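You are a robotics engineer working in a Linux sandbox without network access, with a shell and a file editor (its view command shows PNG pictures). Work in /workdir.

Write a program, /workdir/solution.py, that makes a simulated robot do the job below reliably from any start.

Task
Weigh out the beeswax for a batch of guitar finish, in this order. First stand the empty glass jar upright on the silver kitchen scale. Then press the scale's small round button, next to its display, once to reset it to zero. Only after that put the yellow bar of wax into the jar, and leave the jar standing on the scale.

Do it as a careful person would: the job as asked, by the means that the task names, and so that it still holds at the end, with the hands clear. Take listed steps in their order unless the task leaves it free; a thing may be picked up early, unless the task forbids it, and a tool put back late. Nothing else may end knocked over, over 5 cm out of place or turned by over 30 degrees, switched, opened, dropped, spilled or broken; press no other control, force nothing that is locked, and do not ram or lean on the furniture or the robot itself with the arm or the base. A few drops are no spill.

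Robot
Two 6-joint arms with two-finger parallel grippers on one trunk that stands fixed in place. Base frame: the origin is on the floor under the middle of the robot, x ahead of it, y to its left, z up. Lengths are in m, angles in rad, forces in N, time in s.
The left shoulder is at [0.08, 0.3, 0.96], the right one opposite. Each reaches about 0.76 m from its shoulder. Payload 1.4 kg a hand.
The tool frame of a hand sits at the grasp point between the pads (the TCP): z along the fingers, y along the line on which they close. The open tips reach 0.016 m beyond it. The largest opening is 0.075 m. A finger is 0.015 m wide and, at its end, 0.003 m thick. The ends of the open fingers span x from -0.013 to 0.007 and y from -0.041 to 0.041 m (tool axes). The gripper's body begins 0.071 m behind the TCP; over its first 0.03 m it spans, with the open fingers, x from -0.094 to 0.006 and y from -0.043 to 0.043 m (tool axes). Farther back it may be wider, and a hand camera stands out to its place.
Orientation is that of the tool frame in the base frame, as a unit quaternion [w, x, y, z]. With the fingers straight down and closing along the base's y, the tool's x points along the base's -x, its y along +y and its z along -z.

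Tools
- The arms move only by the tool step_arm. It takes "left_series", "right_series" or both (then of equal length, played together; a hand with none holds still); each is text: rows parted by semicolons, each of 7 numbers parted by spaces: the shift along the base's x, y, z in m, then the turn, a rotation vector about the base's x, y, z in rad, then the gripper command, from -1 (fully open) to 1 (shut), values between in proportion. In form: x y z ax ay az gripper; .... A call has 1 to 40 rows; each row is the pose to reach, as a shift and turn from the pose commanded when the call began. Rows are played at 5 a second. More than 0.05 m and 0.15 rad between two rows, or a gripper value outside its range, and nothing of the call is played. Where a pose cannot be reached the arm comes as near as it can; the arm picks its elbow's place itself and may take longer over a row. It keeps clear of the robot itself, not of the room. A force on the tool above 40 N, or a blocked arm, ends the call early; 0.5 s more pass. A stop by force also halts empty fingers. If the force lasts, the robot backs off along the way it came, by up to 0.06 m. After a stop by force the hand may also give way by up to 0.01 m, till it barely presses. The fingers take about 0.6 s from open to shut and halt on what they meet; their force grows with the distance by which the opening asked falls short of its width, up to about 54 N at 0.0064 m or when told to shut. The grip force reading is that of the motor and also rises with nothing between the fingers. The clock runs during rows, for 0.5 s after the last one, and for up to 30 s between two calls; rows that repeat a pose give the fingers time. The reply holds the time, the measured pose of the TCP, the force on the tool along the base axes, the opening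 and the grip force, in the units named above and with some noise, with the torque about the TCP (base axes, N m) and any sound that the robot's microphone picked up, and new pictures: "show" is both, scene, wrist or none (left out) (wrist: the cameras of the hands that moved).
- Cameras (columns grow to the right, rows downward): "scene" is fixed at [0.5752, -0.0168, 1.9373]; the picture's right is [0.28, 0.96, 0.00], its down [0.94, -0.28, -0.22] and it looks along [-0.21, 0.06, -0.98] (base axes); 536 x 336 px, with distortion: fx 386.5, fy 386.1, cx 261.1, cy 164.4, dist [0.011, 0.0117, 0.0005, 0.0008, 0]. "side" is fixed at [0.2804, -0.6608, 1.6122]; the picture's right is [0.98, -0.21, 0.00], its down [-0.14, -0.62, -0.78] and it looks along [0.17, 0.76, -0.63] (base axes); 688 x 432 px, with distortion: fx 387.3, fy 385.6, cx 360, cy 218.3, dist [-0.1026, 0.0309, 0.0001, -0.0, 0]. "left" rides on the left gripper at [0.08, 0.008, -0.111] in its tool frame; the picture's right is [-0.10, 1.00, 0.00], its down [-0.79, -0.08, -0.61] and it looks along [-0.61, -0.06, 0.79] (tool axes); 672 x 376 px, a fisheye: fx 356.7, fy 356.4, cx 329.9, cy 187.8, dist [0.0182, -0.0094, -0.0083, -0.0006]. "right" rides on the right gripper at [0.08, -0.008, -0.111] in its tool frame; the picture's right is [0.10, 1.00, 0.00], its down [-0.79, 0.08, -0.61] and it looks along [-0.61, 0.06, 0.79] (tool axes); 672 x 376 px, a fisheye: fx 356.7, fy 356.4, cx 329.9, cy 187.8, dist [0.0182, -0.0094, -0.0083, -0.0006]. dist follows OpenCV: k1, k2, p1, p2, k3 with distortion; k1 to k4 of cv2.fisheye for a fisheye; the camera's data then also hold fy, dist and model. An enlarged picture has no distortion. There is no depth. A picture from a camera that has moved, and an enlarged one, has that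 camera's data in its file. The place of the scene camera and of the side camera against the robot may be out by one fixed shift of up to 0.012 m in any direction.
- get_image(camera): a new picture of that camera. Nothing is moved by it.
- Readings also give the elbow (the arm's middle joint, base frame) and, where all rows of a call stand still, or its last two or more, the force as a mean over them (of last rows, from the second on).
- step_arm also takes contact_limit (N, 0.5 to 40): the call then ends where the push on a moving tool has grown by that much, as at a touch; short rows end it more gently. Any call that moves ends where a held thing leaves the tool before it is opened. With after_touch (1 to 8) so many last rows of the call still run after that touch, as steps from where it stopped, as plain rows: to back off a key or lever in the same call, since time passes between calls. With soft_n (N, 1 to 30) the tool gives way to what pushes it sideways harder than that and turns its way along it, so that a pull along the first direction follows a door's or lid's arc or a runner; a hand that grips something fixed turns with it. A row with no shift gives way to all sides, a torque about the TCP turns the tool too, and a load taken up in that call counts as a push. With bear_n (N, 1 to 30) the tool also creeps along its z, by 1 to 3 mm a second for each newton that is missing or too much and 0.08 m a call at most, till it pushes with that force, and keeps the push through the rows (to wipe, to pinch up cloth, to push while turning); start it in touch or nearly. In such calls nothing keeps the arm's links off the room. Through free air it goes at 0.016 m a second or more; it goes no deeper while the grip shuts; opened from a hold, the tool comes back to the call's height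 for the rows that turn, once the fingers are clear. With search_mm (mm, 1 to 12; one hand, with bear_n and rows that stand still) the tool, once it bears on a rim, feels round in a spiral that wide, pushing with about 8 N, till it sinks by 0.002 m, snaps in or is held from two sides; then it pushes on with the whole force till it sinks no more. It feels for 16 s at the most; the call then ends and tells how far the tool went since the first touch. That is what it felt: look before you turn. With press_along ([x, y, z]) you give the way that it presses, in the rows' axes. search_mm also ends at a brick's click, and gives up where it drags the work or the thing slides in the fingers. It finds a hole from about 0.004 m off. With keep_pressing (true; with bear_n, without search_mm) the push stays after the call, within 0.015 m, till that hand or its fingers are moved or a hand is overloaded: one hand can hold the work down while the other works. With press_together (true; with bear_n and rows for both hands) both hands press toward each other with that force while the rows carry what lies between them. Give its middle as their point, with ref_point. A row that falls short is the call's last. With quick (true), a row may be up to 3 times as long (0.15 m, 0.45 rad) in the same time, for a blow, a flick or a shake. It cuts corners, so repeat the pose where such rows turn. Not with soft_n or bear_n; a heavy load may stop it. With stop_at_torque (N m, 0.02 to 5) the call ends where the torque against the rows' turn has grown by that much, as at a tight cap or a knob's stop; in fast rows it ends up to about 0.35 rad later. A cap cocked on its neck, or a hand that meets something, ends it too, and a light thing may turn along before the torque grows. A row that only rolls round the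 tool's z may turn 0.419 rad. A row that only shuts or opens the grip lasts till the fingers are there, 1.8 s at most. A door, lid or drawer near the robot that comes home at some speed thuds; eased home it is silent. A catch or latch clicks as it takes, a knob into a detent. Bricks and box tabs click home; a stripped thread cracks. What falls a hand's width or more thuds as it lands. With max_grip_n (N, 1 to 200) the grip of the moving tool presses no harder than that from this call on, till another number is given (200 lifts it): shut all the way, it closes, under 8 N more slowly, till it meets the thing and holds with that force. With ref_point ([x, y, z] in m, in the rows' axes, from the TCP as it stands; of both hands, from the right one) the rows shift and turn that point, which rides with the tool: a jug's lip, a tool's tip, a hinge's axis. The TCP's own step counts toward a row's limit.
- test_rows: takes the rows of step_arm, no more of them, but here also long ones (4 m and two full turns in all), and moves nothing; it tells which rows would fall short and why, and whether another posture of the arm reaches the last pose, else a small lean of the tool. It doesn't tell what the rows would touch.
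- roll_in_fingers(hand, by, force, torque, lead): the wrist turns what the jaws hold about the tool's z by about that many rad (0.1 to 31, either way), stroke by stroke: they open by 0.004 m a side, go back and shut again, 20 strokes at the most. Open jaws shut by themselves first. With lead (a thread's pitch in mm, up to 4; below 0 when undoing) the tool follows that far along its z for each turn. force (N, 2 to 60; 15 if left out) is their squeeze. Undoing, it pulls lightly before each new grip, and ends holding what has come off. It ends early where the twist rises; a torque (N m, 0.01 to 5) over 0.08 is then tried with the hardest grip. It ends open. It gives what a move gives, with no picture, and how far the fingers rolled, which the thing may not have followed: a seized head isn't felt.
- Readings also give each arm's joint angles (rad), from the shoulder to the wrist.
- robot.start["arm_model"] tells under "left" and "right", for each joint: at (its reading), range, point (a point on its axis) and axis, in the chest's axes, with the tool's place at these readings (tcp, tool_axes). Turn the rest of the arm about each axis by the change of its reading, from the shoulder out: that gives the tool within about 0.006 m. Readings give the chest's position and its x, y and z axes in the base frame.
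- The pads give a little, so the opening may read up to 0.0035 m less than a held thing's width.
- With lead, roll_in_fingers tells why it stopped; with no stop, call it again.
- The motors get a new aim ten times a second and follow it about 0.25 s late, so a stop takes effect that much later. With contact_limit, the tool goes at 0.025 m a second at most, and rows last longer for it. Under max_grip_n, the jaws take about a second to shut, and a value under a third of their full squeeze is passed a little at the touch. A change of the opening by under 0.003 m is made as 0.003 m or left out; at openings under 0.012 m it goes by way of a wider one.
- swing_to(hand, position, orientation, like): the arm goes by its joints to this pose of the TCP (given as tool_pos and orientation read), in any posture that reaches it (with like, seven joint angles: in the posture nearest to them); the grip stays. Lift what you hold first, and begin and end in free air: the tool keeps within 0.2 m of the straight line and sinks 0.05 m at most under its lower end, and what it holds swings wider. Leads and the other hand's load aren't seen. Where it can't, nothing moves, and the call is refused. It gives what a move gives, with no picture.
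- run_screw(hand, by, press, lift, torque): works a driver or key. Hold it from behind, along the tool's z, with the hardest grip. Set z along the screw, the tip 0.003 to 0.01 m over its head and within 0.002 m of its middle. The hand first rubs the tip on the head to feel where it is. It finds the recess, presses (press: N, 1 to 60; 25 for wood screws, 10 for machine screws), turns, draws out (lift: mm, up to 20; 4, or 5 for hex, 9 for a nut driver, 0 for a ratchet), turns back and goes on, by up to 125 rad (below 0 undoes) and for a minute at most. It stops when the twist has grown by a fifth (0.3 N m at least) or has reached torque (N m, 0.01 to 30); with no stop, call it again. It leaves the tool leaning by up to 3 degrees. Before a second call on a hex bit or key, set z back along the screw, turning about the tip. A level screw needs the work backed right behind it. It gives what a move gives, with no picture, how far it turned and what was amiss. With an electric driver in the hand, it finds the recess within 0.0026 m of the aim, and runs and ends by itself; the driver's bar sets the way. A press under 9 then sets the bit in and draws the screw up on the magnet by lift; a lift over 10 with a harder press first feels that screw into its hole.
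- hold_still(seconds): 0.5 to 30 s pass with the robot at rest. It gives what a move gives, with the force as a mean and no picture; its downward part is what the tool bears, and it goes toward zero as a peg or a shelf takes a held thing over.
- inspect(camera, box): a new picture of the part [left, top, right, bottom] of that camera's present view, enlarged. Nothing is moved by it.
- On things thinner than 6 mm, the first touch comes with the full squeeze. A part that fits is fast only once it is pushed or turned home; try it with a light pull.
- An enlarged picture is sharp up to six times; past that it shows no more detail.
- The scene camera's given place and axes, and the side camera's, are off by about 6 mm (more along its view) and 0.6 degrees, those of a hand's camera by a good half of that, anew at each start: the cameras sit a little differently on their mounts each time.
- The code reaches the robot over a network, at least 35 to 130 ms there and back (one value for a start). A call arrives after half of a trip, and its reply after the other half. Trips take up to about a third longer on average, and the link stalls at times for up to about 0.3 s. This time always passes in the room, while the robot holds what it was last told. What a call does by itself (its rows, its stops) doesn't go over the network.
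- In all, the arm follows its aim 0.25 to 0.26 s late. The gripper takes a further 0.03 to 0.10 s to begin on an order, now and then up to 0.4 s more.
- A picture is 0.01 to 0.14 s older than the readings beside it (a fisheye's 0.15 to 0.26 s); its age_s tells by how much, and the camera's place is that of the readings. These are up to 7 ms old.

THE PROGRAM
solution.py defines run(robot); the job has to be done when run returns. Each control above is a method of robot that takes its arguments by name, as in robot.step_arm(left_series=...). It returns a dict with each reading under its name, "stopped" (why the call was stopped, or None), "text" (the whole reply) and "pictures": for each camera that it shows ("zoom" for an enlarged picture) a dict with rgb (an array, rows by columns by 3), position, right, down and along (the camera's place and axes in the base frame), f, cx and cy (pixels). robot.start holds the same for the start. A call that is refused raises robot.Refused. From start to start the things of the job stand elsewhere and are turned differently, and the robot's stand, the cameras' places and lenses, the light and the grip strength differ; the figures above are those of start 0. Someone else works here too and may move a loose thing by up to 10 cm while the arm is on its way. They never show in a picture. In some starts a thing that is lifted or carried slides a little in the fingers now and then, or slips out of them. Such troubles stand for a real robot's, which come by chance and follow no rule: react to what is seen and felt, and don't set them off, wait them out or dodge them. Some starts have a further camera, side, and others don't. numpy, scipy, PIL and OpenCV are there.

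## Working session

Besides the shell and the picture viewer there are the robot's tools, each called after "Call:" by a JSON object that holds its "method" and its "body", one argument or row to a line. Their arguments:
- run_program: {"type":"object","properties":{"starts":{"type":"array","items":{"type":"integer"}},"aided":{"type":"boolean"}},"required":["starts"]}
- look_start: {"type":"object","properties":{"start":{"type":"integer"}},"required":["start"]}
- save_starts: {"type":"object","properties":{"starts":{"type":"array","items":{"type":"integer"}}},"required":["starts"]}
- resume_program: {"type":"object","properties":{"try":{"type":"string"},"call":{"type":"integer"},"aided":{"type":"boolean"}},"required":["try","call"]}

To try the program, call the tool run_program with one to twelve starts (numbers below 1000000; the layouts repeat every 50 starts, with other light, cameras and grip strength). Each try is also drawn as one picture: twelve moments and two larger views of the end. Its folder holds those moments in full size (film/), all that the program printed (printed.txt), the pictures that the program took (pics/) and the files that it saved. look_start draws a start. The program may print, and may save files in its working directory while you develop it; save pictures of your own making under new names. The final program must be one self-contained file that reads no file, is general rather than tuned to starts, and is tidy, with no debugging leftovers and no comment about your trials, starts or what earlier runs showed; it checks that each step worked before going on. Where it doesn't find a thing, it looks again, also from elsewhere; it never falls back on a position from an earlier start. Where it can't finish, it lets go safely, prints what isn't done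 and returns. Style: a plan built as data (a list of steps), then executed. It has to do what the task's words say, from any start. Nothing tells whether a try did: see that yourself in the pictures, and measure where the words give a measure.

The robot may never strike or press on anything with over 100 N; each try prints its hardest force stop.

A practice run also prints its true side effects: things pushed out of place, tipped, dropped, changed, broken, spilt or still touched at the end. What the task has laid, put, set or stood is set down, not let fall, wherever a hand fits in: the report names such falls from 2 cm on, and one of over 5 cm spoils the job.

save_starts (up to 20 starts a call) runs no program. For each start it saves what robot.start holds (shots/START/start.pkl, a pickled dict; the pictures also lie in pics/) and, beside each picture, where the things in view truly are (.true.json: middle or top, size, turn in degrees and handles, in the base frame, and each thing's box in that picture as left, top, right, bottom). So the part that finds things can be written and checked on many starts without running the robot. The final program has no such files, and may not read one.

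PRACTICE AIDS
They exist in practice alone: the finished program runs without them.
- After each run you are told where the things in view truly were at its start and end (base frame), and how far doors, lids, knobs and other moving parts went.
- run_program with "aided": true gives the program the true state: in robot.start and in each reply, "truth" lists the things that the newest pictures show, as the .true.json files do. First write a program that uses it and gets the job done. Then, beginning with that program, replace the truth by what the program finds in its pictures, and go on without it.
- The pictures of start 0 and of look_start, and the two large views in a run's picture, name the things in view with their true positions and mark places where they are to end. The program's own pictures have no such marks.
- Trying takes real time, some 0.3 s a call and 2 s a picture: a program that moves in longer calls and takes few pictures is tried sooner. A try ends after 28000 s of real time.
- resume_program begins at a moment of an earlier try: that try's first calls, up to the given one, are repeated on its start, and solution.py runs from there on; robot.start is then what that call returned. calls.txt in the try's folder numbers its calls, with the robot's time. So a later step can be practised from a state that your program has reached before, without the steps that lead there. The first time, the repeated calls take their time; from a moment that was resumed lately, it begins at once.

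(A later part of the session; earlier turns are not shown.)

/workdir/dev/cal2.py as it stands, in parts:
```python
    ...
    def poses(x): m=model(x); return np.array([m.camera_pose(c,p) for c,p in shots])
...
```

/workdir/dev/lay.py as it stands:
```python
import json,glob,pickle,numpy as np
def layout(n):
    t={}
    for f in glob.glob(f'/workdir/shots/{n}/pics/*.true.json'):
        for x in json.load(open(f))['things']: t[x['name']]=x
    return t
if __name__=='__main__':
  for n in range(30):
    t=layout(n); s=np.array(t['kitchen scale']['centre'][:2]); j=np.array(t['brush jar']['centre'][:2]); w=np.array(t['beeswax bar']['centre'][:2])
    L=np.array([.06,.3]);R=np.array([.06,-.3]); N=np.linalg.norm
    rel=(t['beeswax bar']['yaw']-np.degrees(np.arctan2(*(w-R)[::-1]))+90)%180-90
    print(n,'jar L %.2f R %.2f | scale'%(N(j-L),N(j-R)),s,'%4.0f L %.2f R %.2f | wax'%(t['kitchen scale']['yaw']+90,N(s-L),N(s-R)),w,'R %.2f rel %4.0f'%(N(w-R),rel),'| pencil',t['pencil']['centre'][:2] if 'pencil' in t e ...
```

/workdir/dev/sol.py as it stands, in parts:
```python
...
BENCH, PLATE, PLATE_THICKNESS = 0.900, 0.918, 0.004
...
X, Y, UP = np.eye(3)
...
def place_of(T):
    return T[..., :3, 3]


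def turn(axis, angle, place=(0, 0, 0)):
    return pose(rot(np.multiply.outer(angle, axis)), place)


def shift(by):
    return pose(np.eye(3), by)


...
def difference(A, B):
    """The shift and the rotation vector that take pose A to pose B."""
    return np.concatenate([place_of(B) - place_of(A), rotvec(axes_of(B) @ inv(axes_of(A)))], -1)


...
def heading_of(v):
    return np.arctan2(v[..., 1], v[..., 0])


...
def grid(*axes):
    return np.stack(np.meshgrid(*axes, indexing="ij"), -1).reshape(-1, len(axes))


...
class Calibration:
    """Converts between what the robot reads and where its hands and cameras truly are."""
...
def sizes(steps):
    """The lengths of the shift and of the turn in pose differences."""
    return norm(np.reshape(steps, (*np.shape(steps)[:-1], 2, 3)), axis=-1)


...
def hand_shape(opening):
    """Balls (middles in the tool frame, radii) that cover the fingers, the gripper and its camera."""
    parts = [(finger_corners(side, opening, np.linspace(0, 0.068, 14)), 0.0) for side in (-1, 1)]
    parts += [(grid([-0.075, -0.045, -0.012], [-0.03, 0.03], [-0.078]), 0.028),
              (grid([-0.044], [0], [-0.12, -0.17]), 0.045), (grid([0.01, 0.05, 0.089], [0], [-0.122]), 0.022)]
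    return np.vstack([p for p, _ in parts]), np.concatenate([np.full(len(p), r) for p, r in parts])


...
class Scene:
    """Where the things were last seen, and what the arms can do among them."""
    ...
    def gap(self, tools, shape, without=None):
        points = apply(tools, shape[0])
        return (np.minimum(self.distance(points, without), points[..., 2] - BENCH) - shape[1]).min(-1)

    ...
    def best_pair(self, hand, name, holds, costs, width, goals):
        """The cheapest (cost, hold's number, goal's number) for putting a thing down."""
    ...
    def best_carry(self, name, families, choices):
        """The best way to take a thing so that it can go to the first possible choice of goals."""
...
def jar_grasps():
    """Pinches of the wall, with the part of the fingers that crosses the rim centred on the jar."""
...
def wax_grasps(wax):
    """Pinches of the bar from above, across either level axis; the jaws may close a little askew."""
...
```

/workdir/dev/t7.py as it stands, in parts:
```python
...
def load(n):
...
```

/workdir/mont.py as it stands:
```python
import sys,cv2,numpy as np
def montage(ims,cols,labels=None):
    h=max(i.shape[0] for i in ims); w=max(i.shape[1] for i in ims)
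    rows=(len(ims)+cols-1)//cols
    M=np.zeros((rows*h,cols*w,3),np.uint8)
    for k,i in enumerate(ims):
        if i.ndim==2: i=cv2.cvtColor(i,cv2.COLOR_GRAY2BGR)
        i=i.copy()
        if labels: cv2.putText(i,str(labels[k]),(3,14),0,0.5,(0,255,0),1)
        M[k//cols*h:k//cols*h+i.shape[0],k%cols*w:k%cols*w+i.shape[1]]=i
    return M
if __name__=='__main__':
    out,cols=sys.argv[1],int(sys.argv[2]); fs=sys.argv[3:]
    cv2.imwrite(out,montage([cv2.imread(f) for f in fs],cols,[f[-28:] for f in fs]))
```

View /workdir/view/a.png

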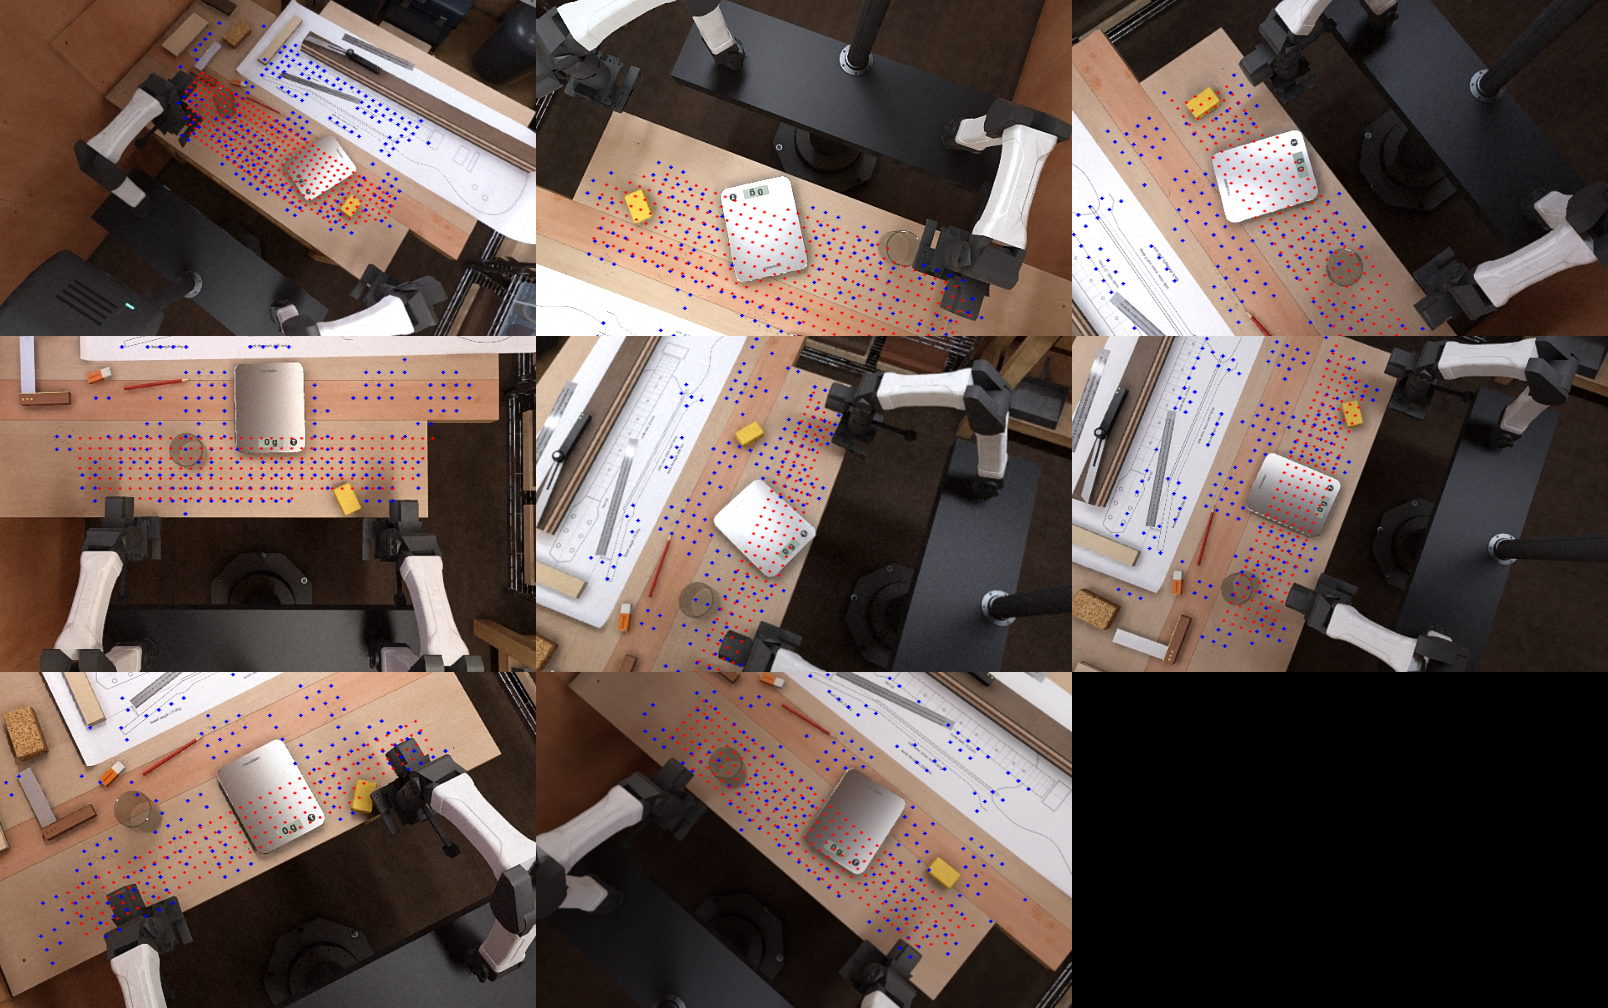

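```bash
cd /workdir/dev; cat > p1.py <<'E'
from t7 import *
from lay import layout
np.set_printoptions(precision=3)
def scene_of(n):
    t=layout(n); m=Calibration({})
    x0=min(t['kitchen scale']['centre'][0]-.08,t['beeswax bar']['centre'][0]-.02,t['brush jar']['centre'][0]-.02,.48)
    sc=Scene(m,grid(np.arange(x0,.9,.03),np.arange(-.37,.5,.03)))
    s=t['kitchen scale']
    sc.poses=dict(scale=turn(UP,np.radians(s['yaw']+90),[*s['centre'][:2],PLATE]),jar=shift([*t['brush jar']['centre'][:2],BENCH]),wax=turn(UP,np.radians(t['beeswax bar']['yaw']),[*t['beeswax bar']['centre'][:2],BENCH+.0125]))
    return sc
def desc(T): return f'{place_of(T)} lean {np.arccos(-T[2,2]):.2f} hd {heading_of(T[:,2]):.2f} camup {T[2,0]:.1f}'
if __name__=='__main__':
  for n in map(int,sys.argv[1:]) if sys.argv[1:] else range(30):
    sc=scene_of(n); print('==',n)
    for name,gr,go in (('jar',lambda:jar_grasps(),jar_goals),('wax',lambda:wax_grasps(sc.poses['wax']),wax_goals)):
        for k in range(4):
            t=time.time()
            try: ch=go(sc); c=sc.best_carry(name,gr(),ch)
            except Setback as e: print('   ',name,e); break
            for tier,g in enumerate(ch):
                cost,i,j=sc.best_pair(c.hand,name,c.hold[None],np.zeros(1),c.width,g)
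                if np.isfinite(cost): break
            A=sc.poses[name]@c.take; B=g.poses[j]@c.hold
            done=tier==0 and (name=='jar' or len(ch)==3)
            print(f'   {name} {c.hand[0]} tier {len(ch)-tier} cost {c.cost:.1f} w {c.width:.3f} skew {sizes(difference(c.take,c.hold))[1]:.2f}',desc(A),'->',desc(B),f'gap {sc.gap(B[None],hand_shape(c.width+g.release),name)[0]*1000:.1f}',f'fall {(g.poses[j][2,3]-.035-.921)*1000:.0f}' if done and name=='wax' else '',f'{time.time()-t:.1f}s')
            sc.poses[name]=g.poses[j]
            if done: break
E
python3 p1.py
```

```text
== 0
   jar l tier 2 cost 1.5 w 0.007 skew 0.00 [0.493 0.329 1.003] lean 0.70 hd 0.00 camup -0.6 -> [0.544 0.023 1.021] lean 0.70 hd -0.26 camup -0.6 gap 87.3  0.1s
   wax r tier 2 cost 3.1 w 0.045 skew 0.00 [ 0.48  -0.321  0.92 ] lean 0.56 hd 1.54 camup 0.5 -> [ 0.57  -0.256  0.943] lean 1.01 hd 0.87 camup -0.8 gap 10.9  0.5s
   wax r tier 3 cost 8.3 w 0.025 skew 0.00 [ 0.572 -0.248  0.974] lean 0.64 hd -0.70 camup -0.6 -> [ 0.535 -0.011  1.014] lean 0.64 hd 0.52 camup -0.6 gap 2.6 fall 19 6.5s
== 1
   jar l tier 2 cost 1.7 w 0.007 skew 0.00 [0.529 0.304 1.008] lean 1.00 hd 0.00 camup -0.8 -> [ 0.553 -0.107  1.026] lean 1.00 hd -0.52 camup -0.8 gap 86.4  0.3s
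   wax r tier 2 cost 3.5 w 0.045 skew 0.00 [ 0.476 -0.303  0.924] lean 0.80 hd -0.07 camup -0.7 -> [ 0.521 -0.311  0.946] lean 0.77 hd 1.22 camup 0.7 gap 19.0  0.4s
   wax r tier 3 cost 5.2 w 0.025 skew 0.00 [ 0.524 -0.3    0.975] lean 0.48 hd -0.35 camup -0.5 -> [ 0.535 -0.138  1.012] lean 0.48 hd 0.35 camup -0.5 gap 3.4 fall 16 7.3s
== 2
   jar l tier 2 cost 0.7 w 0.007 skew 0.00 [0.389 0.225 1.002] lean 0.60 hd -0.33 camup -0.6 -> [ 0.485 -0.016  1.02 ] lean 0.60 hd -0.33 camup -0.6 gap 85.8  0.1s
   wax r tier 2 cost 3.1 w 0.045 skew 0.00 [ 0.359 -0.269  0.925] lean 0.72 hd -0.05 camup -0.7 -> [ 0.471 -0.261  0.946] lean 0.85 hd 1.22 camup 0.8 gap 9.9  0.6s
   wax r tier 3 cost 4.9 w 0.025 skew 0.00 [ 0.475 -0.25   0.975] lean 0.40 hd -0.35 camup -0.4 -> [ 0.475 -0.049  1.009] lean 0.40 hd 0.52 camup -0.4 gap 2.8 fall 13 9.4s
== 3
   jar l tier 2 cost 5.2 w 0.007 skew 0.00 [0.584 0.208 1.008] lean 1.00 hd -0.33 camup -0.8 -> [ 0.61  -0.024  1.026] lean 1.00 hd -0.33 camup -0.8 gap 86.3  0.1s
   wax r tier 2 cost 3.3 w 0.045 skew 0.00 [ 0.63  -0.223  0.92 ] lean 0.64 hd 1.15 camup 0.6 -> [ 0.594 -0.245  0.945] lean 0.93 hd -0.70 camup -0.8 gap 22.1  0.3s
   wax r tier 3 cost 9.0 w 0.025 skew 0.00 [ 0.601 -0.249  0.973] lean 0.80 hd 0.87 camup -0.7 -> [ 0.603 -0.056  1.019] lean 0.80 hd 0.35 camup -0.7 gap 4.1 fall 25 5.8s
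== 4
   jar l tier 2 cost 2.9 w 0.007 skew 0.00 [0.52  0.157 1.008] lean 1.00 hd -0.33 camup -0.8 -> [ 0.556 -0.11   1.026] lean 1.00 hd -0.86 camup -0.8 gap 82.0  0.2s
   wax r tier 2 cost 3.1 w 0.045 skew 0.00 [ 0.439 -0.286  0.92 ] lean 0.64 hd -1.03 camup 0.6 -> [ 0.569 -0.27   0.945] lean 0.93 hd -0.70 camup -0.8 gap 24.0  0.5s
   wax r tier 3 cost 8.4 w 0.025 skew 0.00 [ 0.576 -0.274  0.974] lean 0.72 hd 0.87 camup -0.7 -> [ 0.584 -0.087  1.017] lean 0.72 hd 0.35 camup -0.7 gap 3.3 fall 22 6.3s
== 5
   jar l tier 2 cost 0.6 w 0.007 skew 0.00 [0.361 0.204 1.002] lean 0.60 hd -0.33 camup -0.6 -> [ 0.409 -0.075  1.02 ] lean 0.60 hd -1.12 camup -0.6 gap 85.8  0.1s
   wax r tier 2 cost 2.9 w 0.045 skew 0.00 [ 0.488 -0.361  0.923] lean 0.88 hd 0.79 camup -0.8 -> [ 0.571 -0.26   0.947] lean 0.69 hd 1.22 camup 0.6 gap 28.2  0.6s
   wax r tier 3 cost 5.2 w 0.025 skew 0.00 [ 0.574 -0.25   0.975] lean 0.48 hd -0.35 camup -0.5 -> [ 0.44  -0.062  1.012] lean 0.48 hd 0.52 camup -0.5 gap 3.4 fall 16 8.2s
== 6
   jar l tier 2 cost 3.3 w 0.007 skew 0.00 [0.638 0.2   1.008] lean 1.00 hd -0.33 camup -0.8 -> [ 0.558 -0.093  1.026] lean 1.00 hd -0.86 camup -0.8 gap 87.8  0.0s
   wax r tier 2 cost 3.0 w 0.045 skew 0.00 [ 0.531 -0.316  0.923] lean 0.88 hd 0.86 camup -0.8 -> [ 0.571 -0.285  0.947] lean 0.69 hd 1.22 camup 0.6 gap 28.2  0.3s
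   wax r tier 3 cost 8.5 w 0.025 skew 0.00 [ 0.577 -0.276  0.974] lean 0.72 hd -0.35 camup -0.7 -> [ 0.587 -0.07   1.017] lean 0.72 hd 0.35 camup -0.7 gap 3.3 fall 22 6.1s
== 7
   jar l tier 2 cost 0.5 w 0.007 skew 0.00 [0.547 0.384 1.002] lean 0.55 hd 0.35 camup -0.5 -> [0.471 0.079 1.02 ] lean 0.55 hd -0.44 camup -0.5 gap 85.3  0.1s
   wax r tier 2 cost 2.8 w 0.045 skew 0.00 [ 0.629 -0.144  0.923] lean 0.88 hd -0.28 camup -0.8 -> [ 0.548 -0.211  0.947] lean 0.69 hd 1.40 camup 0.6 gap 28.2  0.6s
   wax r tier 3 cost 5.7 w 0.025 skew 0.00 [ 0.554 -0.201  0.974] lean 0.56 hd -0.17 camup -0.5 -> [0.461 0.05  1.011] lean 0.56 hd 0.70 camup -0.5 gap 3.2 fall 16 9.1s
== 8
   jar r tier 2 cost 3.0 w 0.007 skew 0.00 [0.446 0.168 1.006] lean 0.85 hd 0.70 camup -0.8 -> [ 0.6   -0.119  1.024] lean 0.85 hd 0.18 camup -0.8 gap 90.6  0.4s
   wax r tier 2 cost 3.0 w 0.045 skew 0.00 [ 0.549 -0.364  0.923] lean 0.88 hd -0.68 camup -0.8 -> [ 0.496 -0.285  0.947] lean 0.69 hd 1.22 camup 0.6 gap 28.2  0.6s
   wax r tier 3 cost 8.6 w 0.025 skew 0.00 [ 0.502 -0.276  0.974] lean 0.72 hd -0.35 camup -0.7 -> [ 0.596 -0.085  1.017] lean 0.72 hd 0.35 camup -0.7 gap 3.3 fall 22 8.0s
== 9
   jar r tier 2 cost 2.0 w 0.007 skew 0.00 [0.477 0.18  1.008] lean 0.95 hd 1.05 camup -0.8 -> [ 0.587 -0.15   1.026] lean 0.95 hd 0.53 camup -0.8 gap 93.3  0.6s
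   wax r tier 2 cost 3.6 w 0.045 skew 0.00 [ 0.552 -0.32   0.925] lean 0.72 hd 0.10 camup -0.7 -> [0.539 0.006 0.946] lean 0.85 hd -0.52 camup 0.8 gap 9.9  0.3s
   wax r tier 3 cost 8.5 w 0.025 skew 0.00 [0.551 0.002 0.974] lean 0.72 hd 1.05 camup -0.7 -> [ 0.606 -0.179  1.017] lean 0.72 hd 0.17 camup -0.7 gap 3.3 fall 22 6.0s
== 10
   jar l tier 2 cost 1.8 w 0.007 skew 0.00 [0.472 0.236 1.008] lean 1.00 hd 0.35 camup -0.8 -> [ 0.577 -0.069  1.026] lean 1.00 hd -0.44 camup -0.8 gap 79.9  0.3s
   wax r tier 2 cost 3.2 w 0.045 skew 0.00 [ 0.522 -0.257  0.92 ] lean 0.64 hd 1.22 camup 0.6 -> [ 0.571 -0.282  0.945] lean 0.93 hd 1.05 camup -0.8 gap 24.0  0.3s
   wax r tier 3 cost 5.8 w 0.025 skew 0.00 [ 0.578 -0.276  0.974] lean 0.64 hd -0.52 camup -0.6 -> [ 0.569 -0.098  1.011] lean 0.64 hd 0.35 camup -0.6 gap 2.5 fall 16 6.9s
== 11
   jar r tier 2 cost 1.1 w 0.007 skew 0.00 [0.478 0.145 1.007] lean 0.90 hd 1.05 camup -0.8 -> [ 0.513 -0.111  1.025] lean 0.90 hd 0.53 camup -0.8 gap 91.8  0.3s
   wax r tier 2 cost 3.4 w 0.045 skew 0.00 [ 0.532 -0.37   0.923] lean 0.88 hd 0.00 camup -0.8 -> [ 0.521 -0.31   0.947] lean 0.69 hd 1.22 camup 0.6 gap 28.2  0.4s
   wax r tier 3 cost 5.1 w 0.025 skew 0.00 [ 0.524 -0.3    0.975] lean 0.48 hd -0.35 camup -0.5 -> [ 0.529 -0.141  1.012] lean 0.48 hd 0.35 camup -0.5 gap 3.4 fall 16 10.0s
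== 12
   jar l tier 2 cost 0.6 w 0.007 skew 0.00 [0.37  0.232 1.002] lean 0.60 hd 0.00 camup -0.6 -> [0.505 0.038 1.02 ] lean 0.60 hd -0.26 camup -0.6 gap 85.8  0.1s
   wax r tier 2 cost 2.8 w 0.045 skew 0.00 [ 0.376 -0.188  0.923] lean 0.88 hd -0.66 camup -0.8 -> [ 0.498 -0.236  0.947] lean 0.69 hd 1.40 camup 0.6 gap 28.2  0.8s
   wax r tier 3 cost 5.7 w 0.025 skew 0.00 [ 0.503 -0.226  0.974] lean 0.64 hd -0.17 camup -0.6 -> [0.503 0.007 1.011] lean 0.64 hd 0.52 camup -0.6 gap 2.5 fall 16 9.0s
== 13
   jar l tier 2 cost 3.3 w 0.007 skew 0.00 [0.633 0.244 1.005] lean 0.80 hd -0.33 camup -0.7 -> [ 0.527 -0.012  1.023] lean 0.80 hd -0.86 camup -0.7 gap 89.4  0.1s
   wax r tier 2 cost 2.9 w 0.045 skew 0.00 [ 0.615 -0.353  0.923] lean 0.88 hd 0.73 camup -0.8 -> [ 0.571 -0.285  0.947] lean 0.69 hd 1.22 camup 0.6 gap 28.2  0.4s
   wax r tier 3 cost 8.8 w 0.025 skew 0.00 [ 0.576 -0.275  0.973] lean 0.80 hd -0.35 camup -0.7 -> [0.557 0.013 1.019] lean 0.80 hd 0.52 camup -0.7 gap 4.1 fall 25 6.5s
== 14
   jar l tier 2 cost 11.9 w 0.007 skew 0.00 [0.551 0.202 1.01 ] lean 1.10 hd 0.00 camup -0.9 -> [0.656 0.005 1.028] lean 1.10 hd -0.26 camup -0.9 gap 74.3  0.1s
   wax r tier 2 cost 2.9 w 0.045 skew 0.00 [ 0.434 -0.213  0.923] lean 0.88 hd 0.44 camup -0.8 -> [ 0.545 -0.241  0.947] lean 0.69 hd -1.05 camup 0.6 gap 25.1  0.6s
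   wax r tier 3 cost 10.2 w 0.025 skew 0.00 [ 0.549 -0.251  0.971] lean 1.04 hd 0.52 camup -0.9 -> [ 0.646 -0.029  1.026] lean 1.04 hd 0.35 camup -0.9 gap 3.1 fall 34 5.6s
== 15
   jar l tier 2 cost 4.2 w 0.007 skew 0.00 [0.624 0.221 1.005] lean 0.80 hd -0.33 camup -0.7 -> [ 0.537 -0.005  1.023] lean 0.80 hd -0.86 camup -0.7 gap 89.4  0.1s
   wax r tier 2 cost 7.0 w 0.045 skew 0.28 [ 0.696 -0.218  0.918] lean 0.88 hd 0.68 camup -0.8 -> [ 0.573 -0.281  0.96 ] lean 0.69 hd 1.22 camup 0.6 gap 40.7  0.3s
   wax r tier 3 cost 9.1 w 0.025 skew 0.00 [ 0.57  -0.273  0.973] lean 0.80 hd -0.35 camup -0.7 -> [0.561 0.017 1.022] lean 0.80 hd 0.52 camup -0.7 gap 4.2 fall 28 6.0s
== 16
   jar l tier 2 cost 0.6 w 0.007 skew 0.00 [0.546 0.236 1.003] lean 0.65 hd 0.00 camup -0.6 -> [0.505 0.028 1.021] lean 0.65 hd -0.26 camup -0.6 gap 86.5  0.1s
   wax r tier 2 cost 2.9 w 0.045 skew 0.00 [ 0.526 -0.265  0.923] lean 0.88 hd 0.87 camup -0.8 -> [ 0.57  -0.241  0.947] lean 0.69 hd -1.05 camup 0.6 gap 28.2  0.5s
   wax r tier 3 cost 5.7 w 0.025 skew 0.00 [ 0.578 -0.248  0.974] lean 0.56 hd 0.52 camup -0.5 -> [ 0.5   -0.004  1.011] lean 0.56 hd 0.52 camup -0.5 gap 3.2 fall 16 6.6s
== 17
   jar l tier 2 cost 0.8 w 0.007 skew 0.00 [0.585 0.24  1.003] lean 0.70 hd 0.00 camup -0.6 -> [0.523 0.026 1.021] lean 0.70 hd -0.26 camup -0.6 gap 87.3  0.1s
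   wax r tier 2 cost 2.9 w 0.045 skew 0.00 [ 0.44  -0.182  0.923] lean 0.88 hd -0.42 camup -0.8 -> [ 0.57  -0.241  0.947] lean 0.69 hd -1.05 camup 0.6 gap 28.2  0.5s
   wax r tier 3 cost 5.8 w 0.025 skew 0.00 [ 0.578 -0.249  0.974] lean 0.64 hd 0.52 camup -0.6 -> [ 0.52  -0.004  1.011] lean 0.64 hd 0.52 camup -0.6 gap 2.5 fall 16 5.6s
== 18
   jar l tier 2 cost 1.8 w 0.007 skew 0.00 [0.491 0.295 1.003] lean 0.70 hd 0.00 camup -0.6 -> [0.547 0.036 1.021] lean 0.70 hd -0.26 camup -0.6 gap 87.3  0.1s
   wax r tier 2 cost 2.9 w 0.045 skew 0.00 [ 0.464 -0.204  0.923] lean 0.88 hd 0.40 camup -0.8 -> [ 0.57  -0.241  0.947] lean 0.69 hd -1.05 camup 0.6 gap 28.2  0.3s
   wax r tier 3 cost 8.4 w 0.025 skew 0.00 [ 0.577 -0.249  0.974] lean 0.72 hd 0.52 camup -0.7 -> [0.54  0.004 1.017] lean 0.72 hd 0.52 camup -0.7 gap 3.3 fall 22 6.7s
== 19
   jar l tier 2 cost 0.8 w 0.007 skew 0.00 [0.522 0.125 1.004] lean 0.75 hd -0.68 camup -0.7 -> [ 0.476 -0.079  1.022] lean 0.75 hd -0.94 camup -0.7 gap 88.3  0.1s
   wax r tier 2 cost 3.8 w 0.045 skew 0.14 [ 0.531 -0.321  0.92 ] lean 0.64 hd -1.47 camup 0.6 -> [ 0.571 -0.257  0.945] lean 0.93 hd 1.05 camup -0.8 gap 24.0  0.6s
   wax r tier 3 cost 5.5 w 0.025 skew 0.00 [ 0.574 -0.249  0.975] lean 0.48 hd -0.52 camup -0.5 -> [ 0.503 -0.06   1.012] lean 0.48 hd 0.52 camup -0.5 gap 3.4 fall 16 6.8s
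== 20
   jar l tier 2 cost 4.5 w 0.007 skew 0.00 [0.616 0.215 1.007] lean 0.90 hd 0.00 camup -0.8 -> [0.598 0.009 1.025] lean 0.90 hd -0.26 camup -0.8 gap 91.9  0.0s
   wax r tier 2 cost 2.9 w 0.045 skew 0.00 [ 0.454 -0.265  0.92 ] lean 0.64 hd -1.31 camup 0.6 -> [ 0.594 -0.245  0.945] lean 0.93 hd -0.70 camup -0.8 gap 24.0  0.5s
   wax r tier 3 cost 9.2 w 0.025 skew 0.00 [ 0.597 -0.254  0.973] lean 0.80 hd 0.87 camup -0.7 -> [ 0.587 -0.025  1.022] lean 0.80 hd 0.52 camup -0.7 gap 4.2 fall 28 4.5s
== 21
   jar l tier 2 cost 7.1 w 0.007 skew 0.00 [0.536 0.265 1.008] lean 1.00 hd 0.00 camup -0.8 -> [ 0.59  -0.065  1.026] lean 1.00 hd -0.79 camup -0.8 gap 82.9  0.1s
   wax r tier 2 cost 3.0 w 0.045 skew 0.00 [ 0.556 -0.211  0.923] lean 0.88 hd 0.45 camup -0.8 -> [ 0.571 -0.285  0.947] lean 0.69 hd 1.22 camup 0.6 gap 28.2  0.3s
   wax r tier 3 cost 9.5 w 0.025 skew 0.00 [ 0.575 -0.275  0.972] lean 0.88 hd -0.35 camup -0.8 -> [ 0.618 -0.039  1.021] lean 0.88 hd 0.52 camup -0.8 gap 3.7 fall 28 4.8s
== 22
   jar l tier 2 cost 4.5 w 0.007 skew 0.00 [0.566 0.374 1.003] lean 0.65 hd 0.35 camup -0.6 -> [0.542 0.094 1.021] lean 0.65 hd -0.17 camup -0.6 gap 86.5  0.1s
   wax r tier 2 cost 2.7 w 0.045 skew 0.00 [ 0.476 -0.188  0.92 ] lean 0.64 hd -0.96 camup 0.6 -> [ 0.594 -0.22   0.945] lean 0.93 hd -0.70 camup -0.8 gap 24.0  0.6s
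   wax r tier 3 cost 9.2 w 0.025 skew 0.00 [ 0.597 -0.229  0.973] lean 0.80 hd 0.87 camup -0.7 -> [0.536 0.058 1.022] lean 0.80 hd 0.70 camup -0.7 gap 4.2 fall 28 5.4s
== 23
   jar r tier 2 cost 4.8 w 0.007 skew 0.00 [0.562 0.063 1.007] lean 0.90 hd 0.35 camup -0.8 -> [ 0.609 -0.091  1.025] lean 0.90 hd 0.09 camup -0.8 gap 91.9  0.1s
   wax r tier 2 cost 3.0 w 0.045 skew 0.00 [ 0.624 -0.243  0.923] lean 0.88 hd 0.79 camup -0.8 -> [ 0.571 -0.285  0.947] lean 0.69 hd 1.22 camup 0.6 gap 28.2  0.3s
   wax r tier 3 cost 9.2 w 0.025 skew 0.00 [ 0.57  -0.273  0.973] lean 0.80 hd -0.35 camup -0.7 -> [ 0.604 -0.058  1.022] lean 0.80 hd 0.35 camup -0.7 gap 4.2 fall 28 5.9s
== 24
   jar l tier 2 cost 0.7 w 0.007 skew 0.00 [0.575 0.186 1.003] lean 0.70 hd -0.33 camup -0.6 -> [ 0.489 -0.04   1.021] lean 0.70 hd -0.86 camup -0.6 gap 87.3  0.1s
   wax r tier 2 cost 2.9 w 0.045 skew 0.00 [ 0.564 -0.21   0.92 ] lean 0.64 hd 1.43 camup 0.6 -> [ 0.571 -0.257  0.945] lean 0.93 hd 1.05 camup -0.8 gap 24.0  0.4s
   wax r tier 3 cost 5.8 w 0.025 skew 0.00 [ 0.578 -0.251  0.974] lean 0.64 hd -0.52 camup -0.6 -> [ 0.52  -0.015  1.011] lean 0.64 hd 0.52 camup -0.6 gap 2.5 fall 16 8.1s
== 25
   jar l tier 2 cost 3.3 w 0.007 skew 0.00 [0.665 0.191 1.008] lean 0.95 hd -0.33 camup -0.8 -> [ 0.553 -0.077  1.026] lean 0.95 hd -0.86 camup -0.8 gap 87.2  0.0s
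   wax r tier 2 cost 3.0 w 0.045 skew 0.00 [ 0.49  -0.223  0.923] lean 0.88 hd -0.68 camup -0.8 -> [ 0.571 -0.285  0.947] lean 0.69 hd 1.22 camup 0.6 gap 28.2  0.4s
   wax r tier 3 cost 8.6 w 0.025 skew 0.00 [ 0.577 -0.276  0.974] lean 0.72 hd -0.35 camup -0.7 -> [ 0.581 -0.054  1.017] lean 0.72 hd 0.52 camup -0.7 gap 3.3 fall 22 6.4s
== 26
   jar l tier 2 cost 2.2 w 0.007 skew 0.00 [0.586 0.217 1.005] lean 0.80 hd -0.33 camup -0.7 -> [ 0.528 -0.037  1.023] lean 0.80 hd -0.86 camup -0.7 gap 89.4  0.0s
   wax r tier 2 cost 2.9 w 0.045 skew 0.00 [ 0.39  -0.211  0.924] lean 0.80 hd 0.37 camup -0.7 -> [ 0.494 -0.24   0.946] lean 0.77 hd -1.05 camup 0.7 gap 19.0  0.6s
   wax r tier 3 cost 8.5 w 0.025 skew 0.00 [ 0.502 -0.249  0.974] lean 0.72 hd 0.52 camup -0.7 -> [ 0.556 -0.013  1.017] lean 0.72 hd 0.52 camup -0.7 gap 3.3 fall 22 7.4s
== 27
   jar l tier 2 cost 4.7 w 0.007 skew 0.00 [0.497 0.268 1.004] lean 0.75 hd 0.00 camup -0.7 -> [0.573 0.065 1.022] lean 0.75 hd -0.26 camup -0.7 gap 88.3  0.1s
   wax r tier 2 cost 2.7 w 0.045 skew 0.00 [ 0.47  -0.182  0.92 ] lean 0.64 hd 1.55 camup 0.6 -> [ 0.594 -0.22   0.945] lean 0.93 hd -0.70 camup -0.8 gap 24.0  0.8s
   wax r tier 3 cost 9.4 w 0.025 skew 0.00 [ 0.6   -0.225  0.972] lean 0.88 hd 0.87 camup -0.8 -> [0.567 0.033 1.021] lean 0.88 hd 0.52 camup -0.8 gap 3.7 fall 28 5.6s
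== 28
   jar l tier 2 cost 4.3 w 0.007 skew 0.00 [0.511 0.298 1.008] lean 0.95 hd -0.33 camup -0.8 -> [ 0.605 -0.013  1.026] lean 0.95 hd -0.33 camup -0.8 gap 87.6  0.2s
    wax no hand can reach the wax where it is
== 29
   jar l tier 2 cost 1.6 w 0.007 skew 0.00 [0.58  0.408 1.003] lean 0.65 hd 0.35 camup -0.6 -> [0.513 0.082 1.021] lean 0.65 hd -0.17 camup -0.6 gap 86.5  0.1s
   wax r tier 2 cost 2.8 w 0.045 skew 0.00 [ 0.616 -0.255  0.923] lean 0.88 hd -0.73 camup -0.8 -> [ 0.57  -0.216  0.947] lean 0.69 hd -1.05 camup 0.6 gap 28.2  0.4s
   wax r tier 3 cost 8.4 w 0.025 skew 0.00 [ 0.577 -0.224  0.974] lean 0.72 hd 0.52 camup -0.7 -> [0.51  0.049 1.017] lean 0.72 hd 0.70 camup -0.7 gap 3.3 fall 22 7.3s
```

```bash
cd /workdir; head -c 3000 runs/007_start1/log.txt; head -20 runs/007_start1/calls.txt; ls runs/006_start0 runs/004_start4; python3 - <<'E'
import pickle
D=pickle.load(open('/workdir/runs/007_start1/log.pkl','rb'))
for c,p in D['start']['pictures'].items(): print(c,{k:v for k,v in p.items() if k!='rgb'})
print({k:v for k,v in D['shots'][-1][1].items() if k!='rgb'}, D['shots'][-1][1]['rgb'].shape, D['shots'][0][1]['rgb'].shape)
print(D['views'][0][2].keys())
E
```

```text
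call clock: 0.8
left_tool_pos: [0.3083, 0.3028, 1.0327]
left_orientation: [0.007, -0.001, 1.0, 0.004]
left_wrist_force: [1.1, 0.0, -0.2]
left_mean force: [-0.48, 0.09, -0.3]
left_ft_torque: [-0.01, -0.01, 0.02]
left_grip_width: 0.075
left_finger_force: 0.0
left_joint angles: [-0.005, 0.084, 0.0, 1.525, 1.52, 1.578, -0.003]
left_elbow: [0.1019, 0.2999, 1.2233]
right_tool_pos: [0.2366, -0.4632, 1.0346]
right_orientation: [-0.001, 0.003, 1.0, -0.005]
right_wrist_force: [0.0, 0.7, 1.1]
right_mean force: [0.09, 0.57, 0.04]
right_ft_torque: [-0.01, -0.01, -0.01]
right_grip_width: 0.075
right_finger_force: 0.1
right_joint angles: [-0.632, 0.023, 0.0, 1.585, 1.529, 1.58, -0.627]
right_elbow: [0.081, -0.315, 1.2238]
left joints allow a turn about the tool's z of: [2.094, -2.094]
right joints allow a turn about the tool's z of: [2.618, -1.222]
chest position: [0.0, 0.0, 0.9601]
chest axes: [[1.0, 0.0, 0.0], [0.0, 1.0, 0.0], [0.0, 0.0, 1.0]]
call clock: 3.6
left_tool_pos: [0.2001, 0.4201, 1.0812]
left_orientation: [0.167, -0.333, 0.926, 0.063]
left_wrist_force: [1.8, 1.0, 2.2]
left_mean force: [1.73, 0.5, 3.38]
left_ft_torque: [0.01, 0.02, -0.04]
left_grip_width: 0.075
left_finger_force: 0.1
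left_joint angles: [-0.705, -0.393, 0.0, 1.717, 1.459, 1.569, -0.016]
left_elbow: [-0.002, 0.247, 1.2042]
right_tool_pos: [0.1997, -0.4207, 1.0811]
right_orientation: [0.166, 0.334, 0.926, -0.063]
right_wrist_force: [0.4, -1.0, 2.4]
right_mean force: [1.79, 0.11, 2.78]
right_ft_torque: [-0.03, 0.06, 0.02]
right_grip_width: 0.075
right_finger_force: 0.1
right_joint angles: [-0.709, -0.393, 0.0, 1.717, 1.461, 1.571, -0.016]
right_elbow: [-0.0021, -0.2471, 1.2039]
left joints allow a turn about the tool's z of: [2.269, -2.269]
right joints allow a turn about the tool's z of: [2.269, -2.269]
chest position: [0.0, 0.0, 0.9601]
chest axes: [[1.0, 0.0, 0.0], [0.0, 1.0, 0.0], [0.0, 0.0, 1.0]]
call clock: 8.1
left_tool_pos: [0.3569, 0.2115, 1.1105]
left_orientation: [0.09, -0.137, 0.911, -0.378]
left_wrist_force: [-3.0, 0.6, -2.7]
left_mean force: [-3.58, -0.57, -3.19]
left_ft_torque: [0.09, 0.03, -0.03]
left_grip_width: 0.075
left_finger_force: 0.1
left_joint angles: [-0.122, 0.065, 0.0, 1.436, 1.381, 0.806, 0.283]
left_elbow: [0.0969, 0.304, 1.223]
right_tool_pos: [0.3581, -0.2116, 1.1125]
right_orientation: [0.09, 0.136, 0.913, 0.375]
right_wrist_force: [-2.6, -0.1, -1.5]
right_mean force: [-2.07, 0.57, -1.84]
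right_ft_torque: [-0.09, 0.02, -0.02]
right_grip_width: 0.075
right_finger_force: 0.0
right_joint angles: [-0.119, 0.072, 0.0, 1.415, 1.395, 0.813, 0.281]
right_elbow: [0.0988, -0.305, 1.223]
left joints allow a turn about the tool's z of: [2.443, -1.745]
right joints allow a turn about the tool's z of: [1.745, -2.443]
chest position: [0.0, 0.0, 0.9601]
chest axes: [[1.0, 0.0, 0.0], [0.0, 1.0, 0.0], [0.0, 0.0, 1.0]]
call clock: 10.4
left_tool_pos: [0.4881, 0.3196, 1.1036]
left_orientation: [0.226, -0.255, 0.839, -0.425]
left_wrist_force: [-2.3, -1.5, -1.3]
left_mean for1 0.8 s step_arm
2 3.6 s step_arm
3 3.6 s inspect
4 3.6 s inspect
5 3.7 s inspect
6 3.8 s inspect
7 3.8 s inspect
8 3.9 s inspect
9 3.9 s inspect
10 4.0 s inspect
11 4.0 s inspect
12 4.1 s inspect
13 4.1 s inspect
14 4.2 s inspect
15 4.3 s get_image
16 4.3 s inspect
17 4.4 s inspect
18 4.4 s inspect
19 4.5 s get_image
20 4.5 s inspect
runs/004_start4:
calls.txt
film
film.png
log.pkl
pics
printed.txt
solution.py

runs/006_start0:
calls.txt
film
film.png
log.pkl
pics
printed.txt
solution.py
scene {'position': array([ 0.1926, -0.1367,  1.965 ]), 'right': array([ 0.5794, -0.815 ,  0.    ]), 'down': array([-0.7869, -0.5594, -0.2606]), 'along': array([ 0.2124,  0.151 , -0.9654]), 'f': 301.9, 'cx': 261.1, 'cy': 164.4, 'fy': 301.6, 'dist': array([0.011 , 0.0117, 0.0005, 0.0008, 0.    ]), 'model': 'radial', 'age_s': 0.051}
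right {'position': array([ 0.156 , -0.4701,  1.145 ]), 'right': array([-0.0924,  0.9957, -0.0088]), 'down': array([0.7882, 0.0785, 0.6103]), 'along': array([ 0.6084,  0.0494, -0.7921]), 'f': 356.7, 'cx': 329.9, 'cy': 187.8, 'fy': 356.4, 'dist': array([ 0.0182, -0.0094, -0.0083, -0.0006]), 'model': 'fisheye', 'age_s': 0.209}
left {'position': array([0.2261, 0.3093, 1.1443]), 'right': array([0.0966, 0.9952, 0.0089]), 'down': array([ 0.7789, -0.0812,  0.6219]), 'along': array([ 0.6197, -0.0531, -0.7831]), 'f': 356.7, 'cx': 329.9, 'cy': 187.8, 'fy': 356.4, 'dist': array([ 0.0182, -0.0094, -0.0083, -0.0006]), 'model': 'fisheye', 'age_s': 0.251}
side {'position': array([ 0.5504, -0.6886,  1.7353]), 'right': array([0.9679, 0.2514, 0.    ]), 'down': array([ 0.1765, -0.6795, -0.7121]), 'along': array([-0.179 ,  0.6892, -0.7021]), 'f': 421.5, 'cx': 360.0, 'cy': 218.3, 'fy': 419.6, 'dist': array([-1.026e-01,  3.090e-02,  1.000e-04, -0.000e+00,  0.000e+00]), 'model': 'radial', 'age_s': 0.023}
{'position': array([ 0.245 , -0.3264,  1.1333]), 'right': array([-0.3798,  0.9234, -0.0565]), 'down': array([0.2933, 0.1781, 0.9393]), 'along': array([ 0.8773,  0.3402, -0.3384]), 'f': 423.2, 'cx': 325.3, 'cy': 400.7, 'age_s': 0.24} (672, 672, 3) (332, 536, 3)
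dict_keys(['stopped', 'text', 'taken', 'truth', 'pictures'])
```

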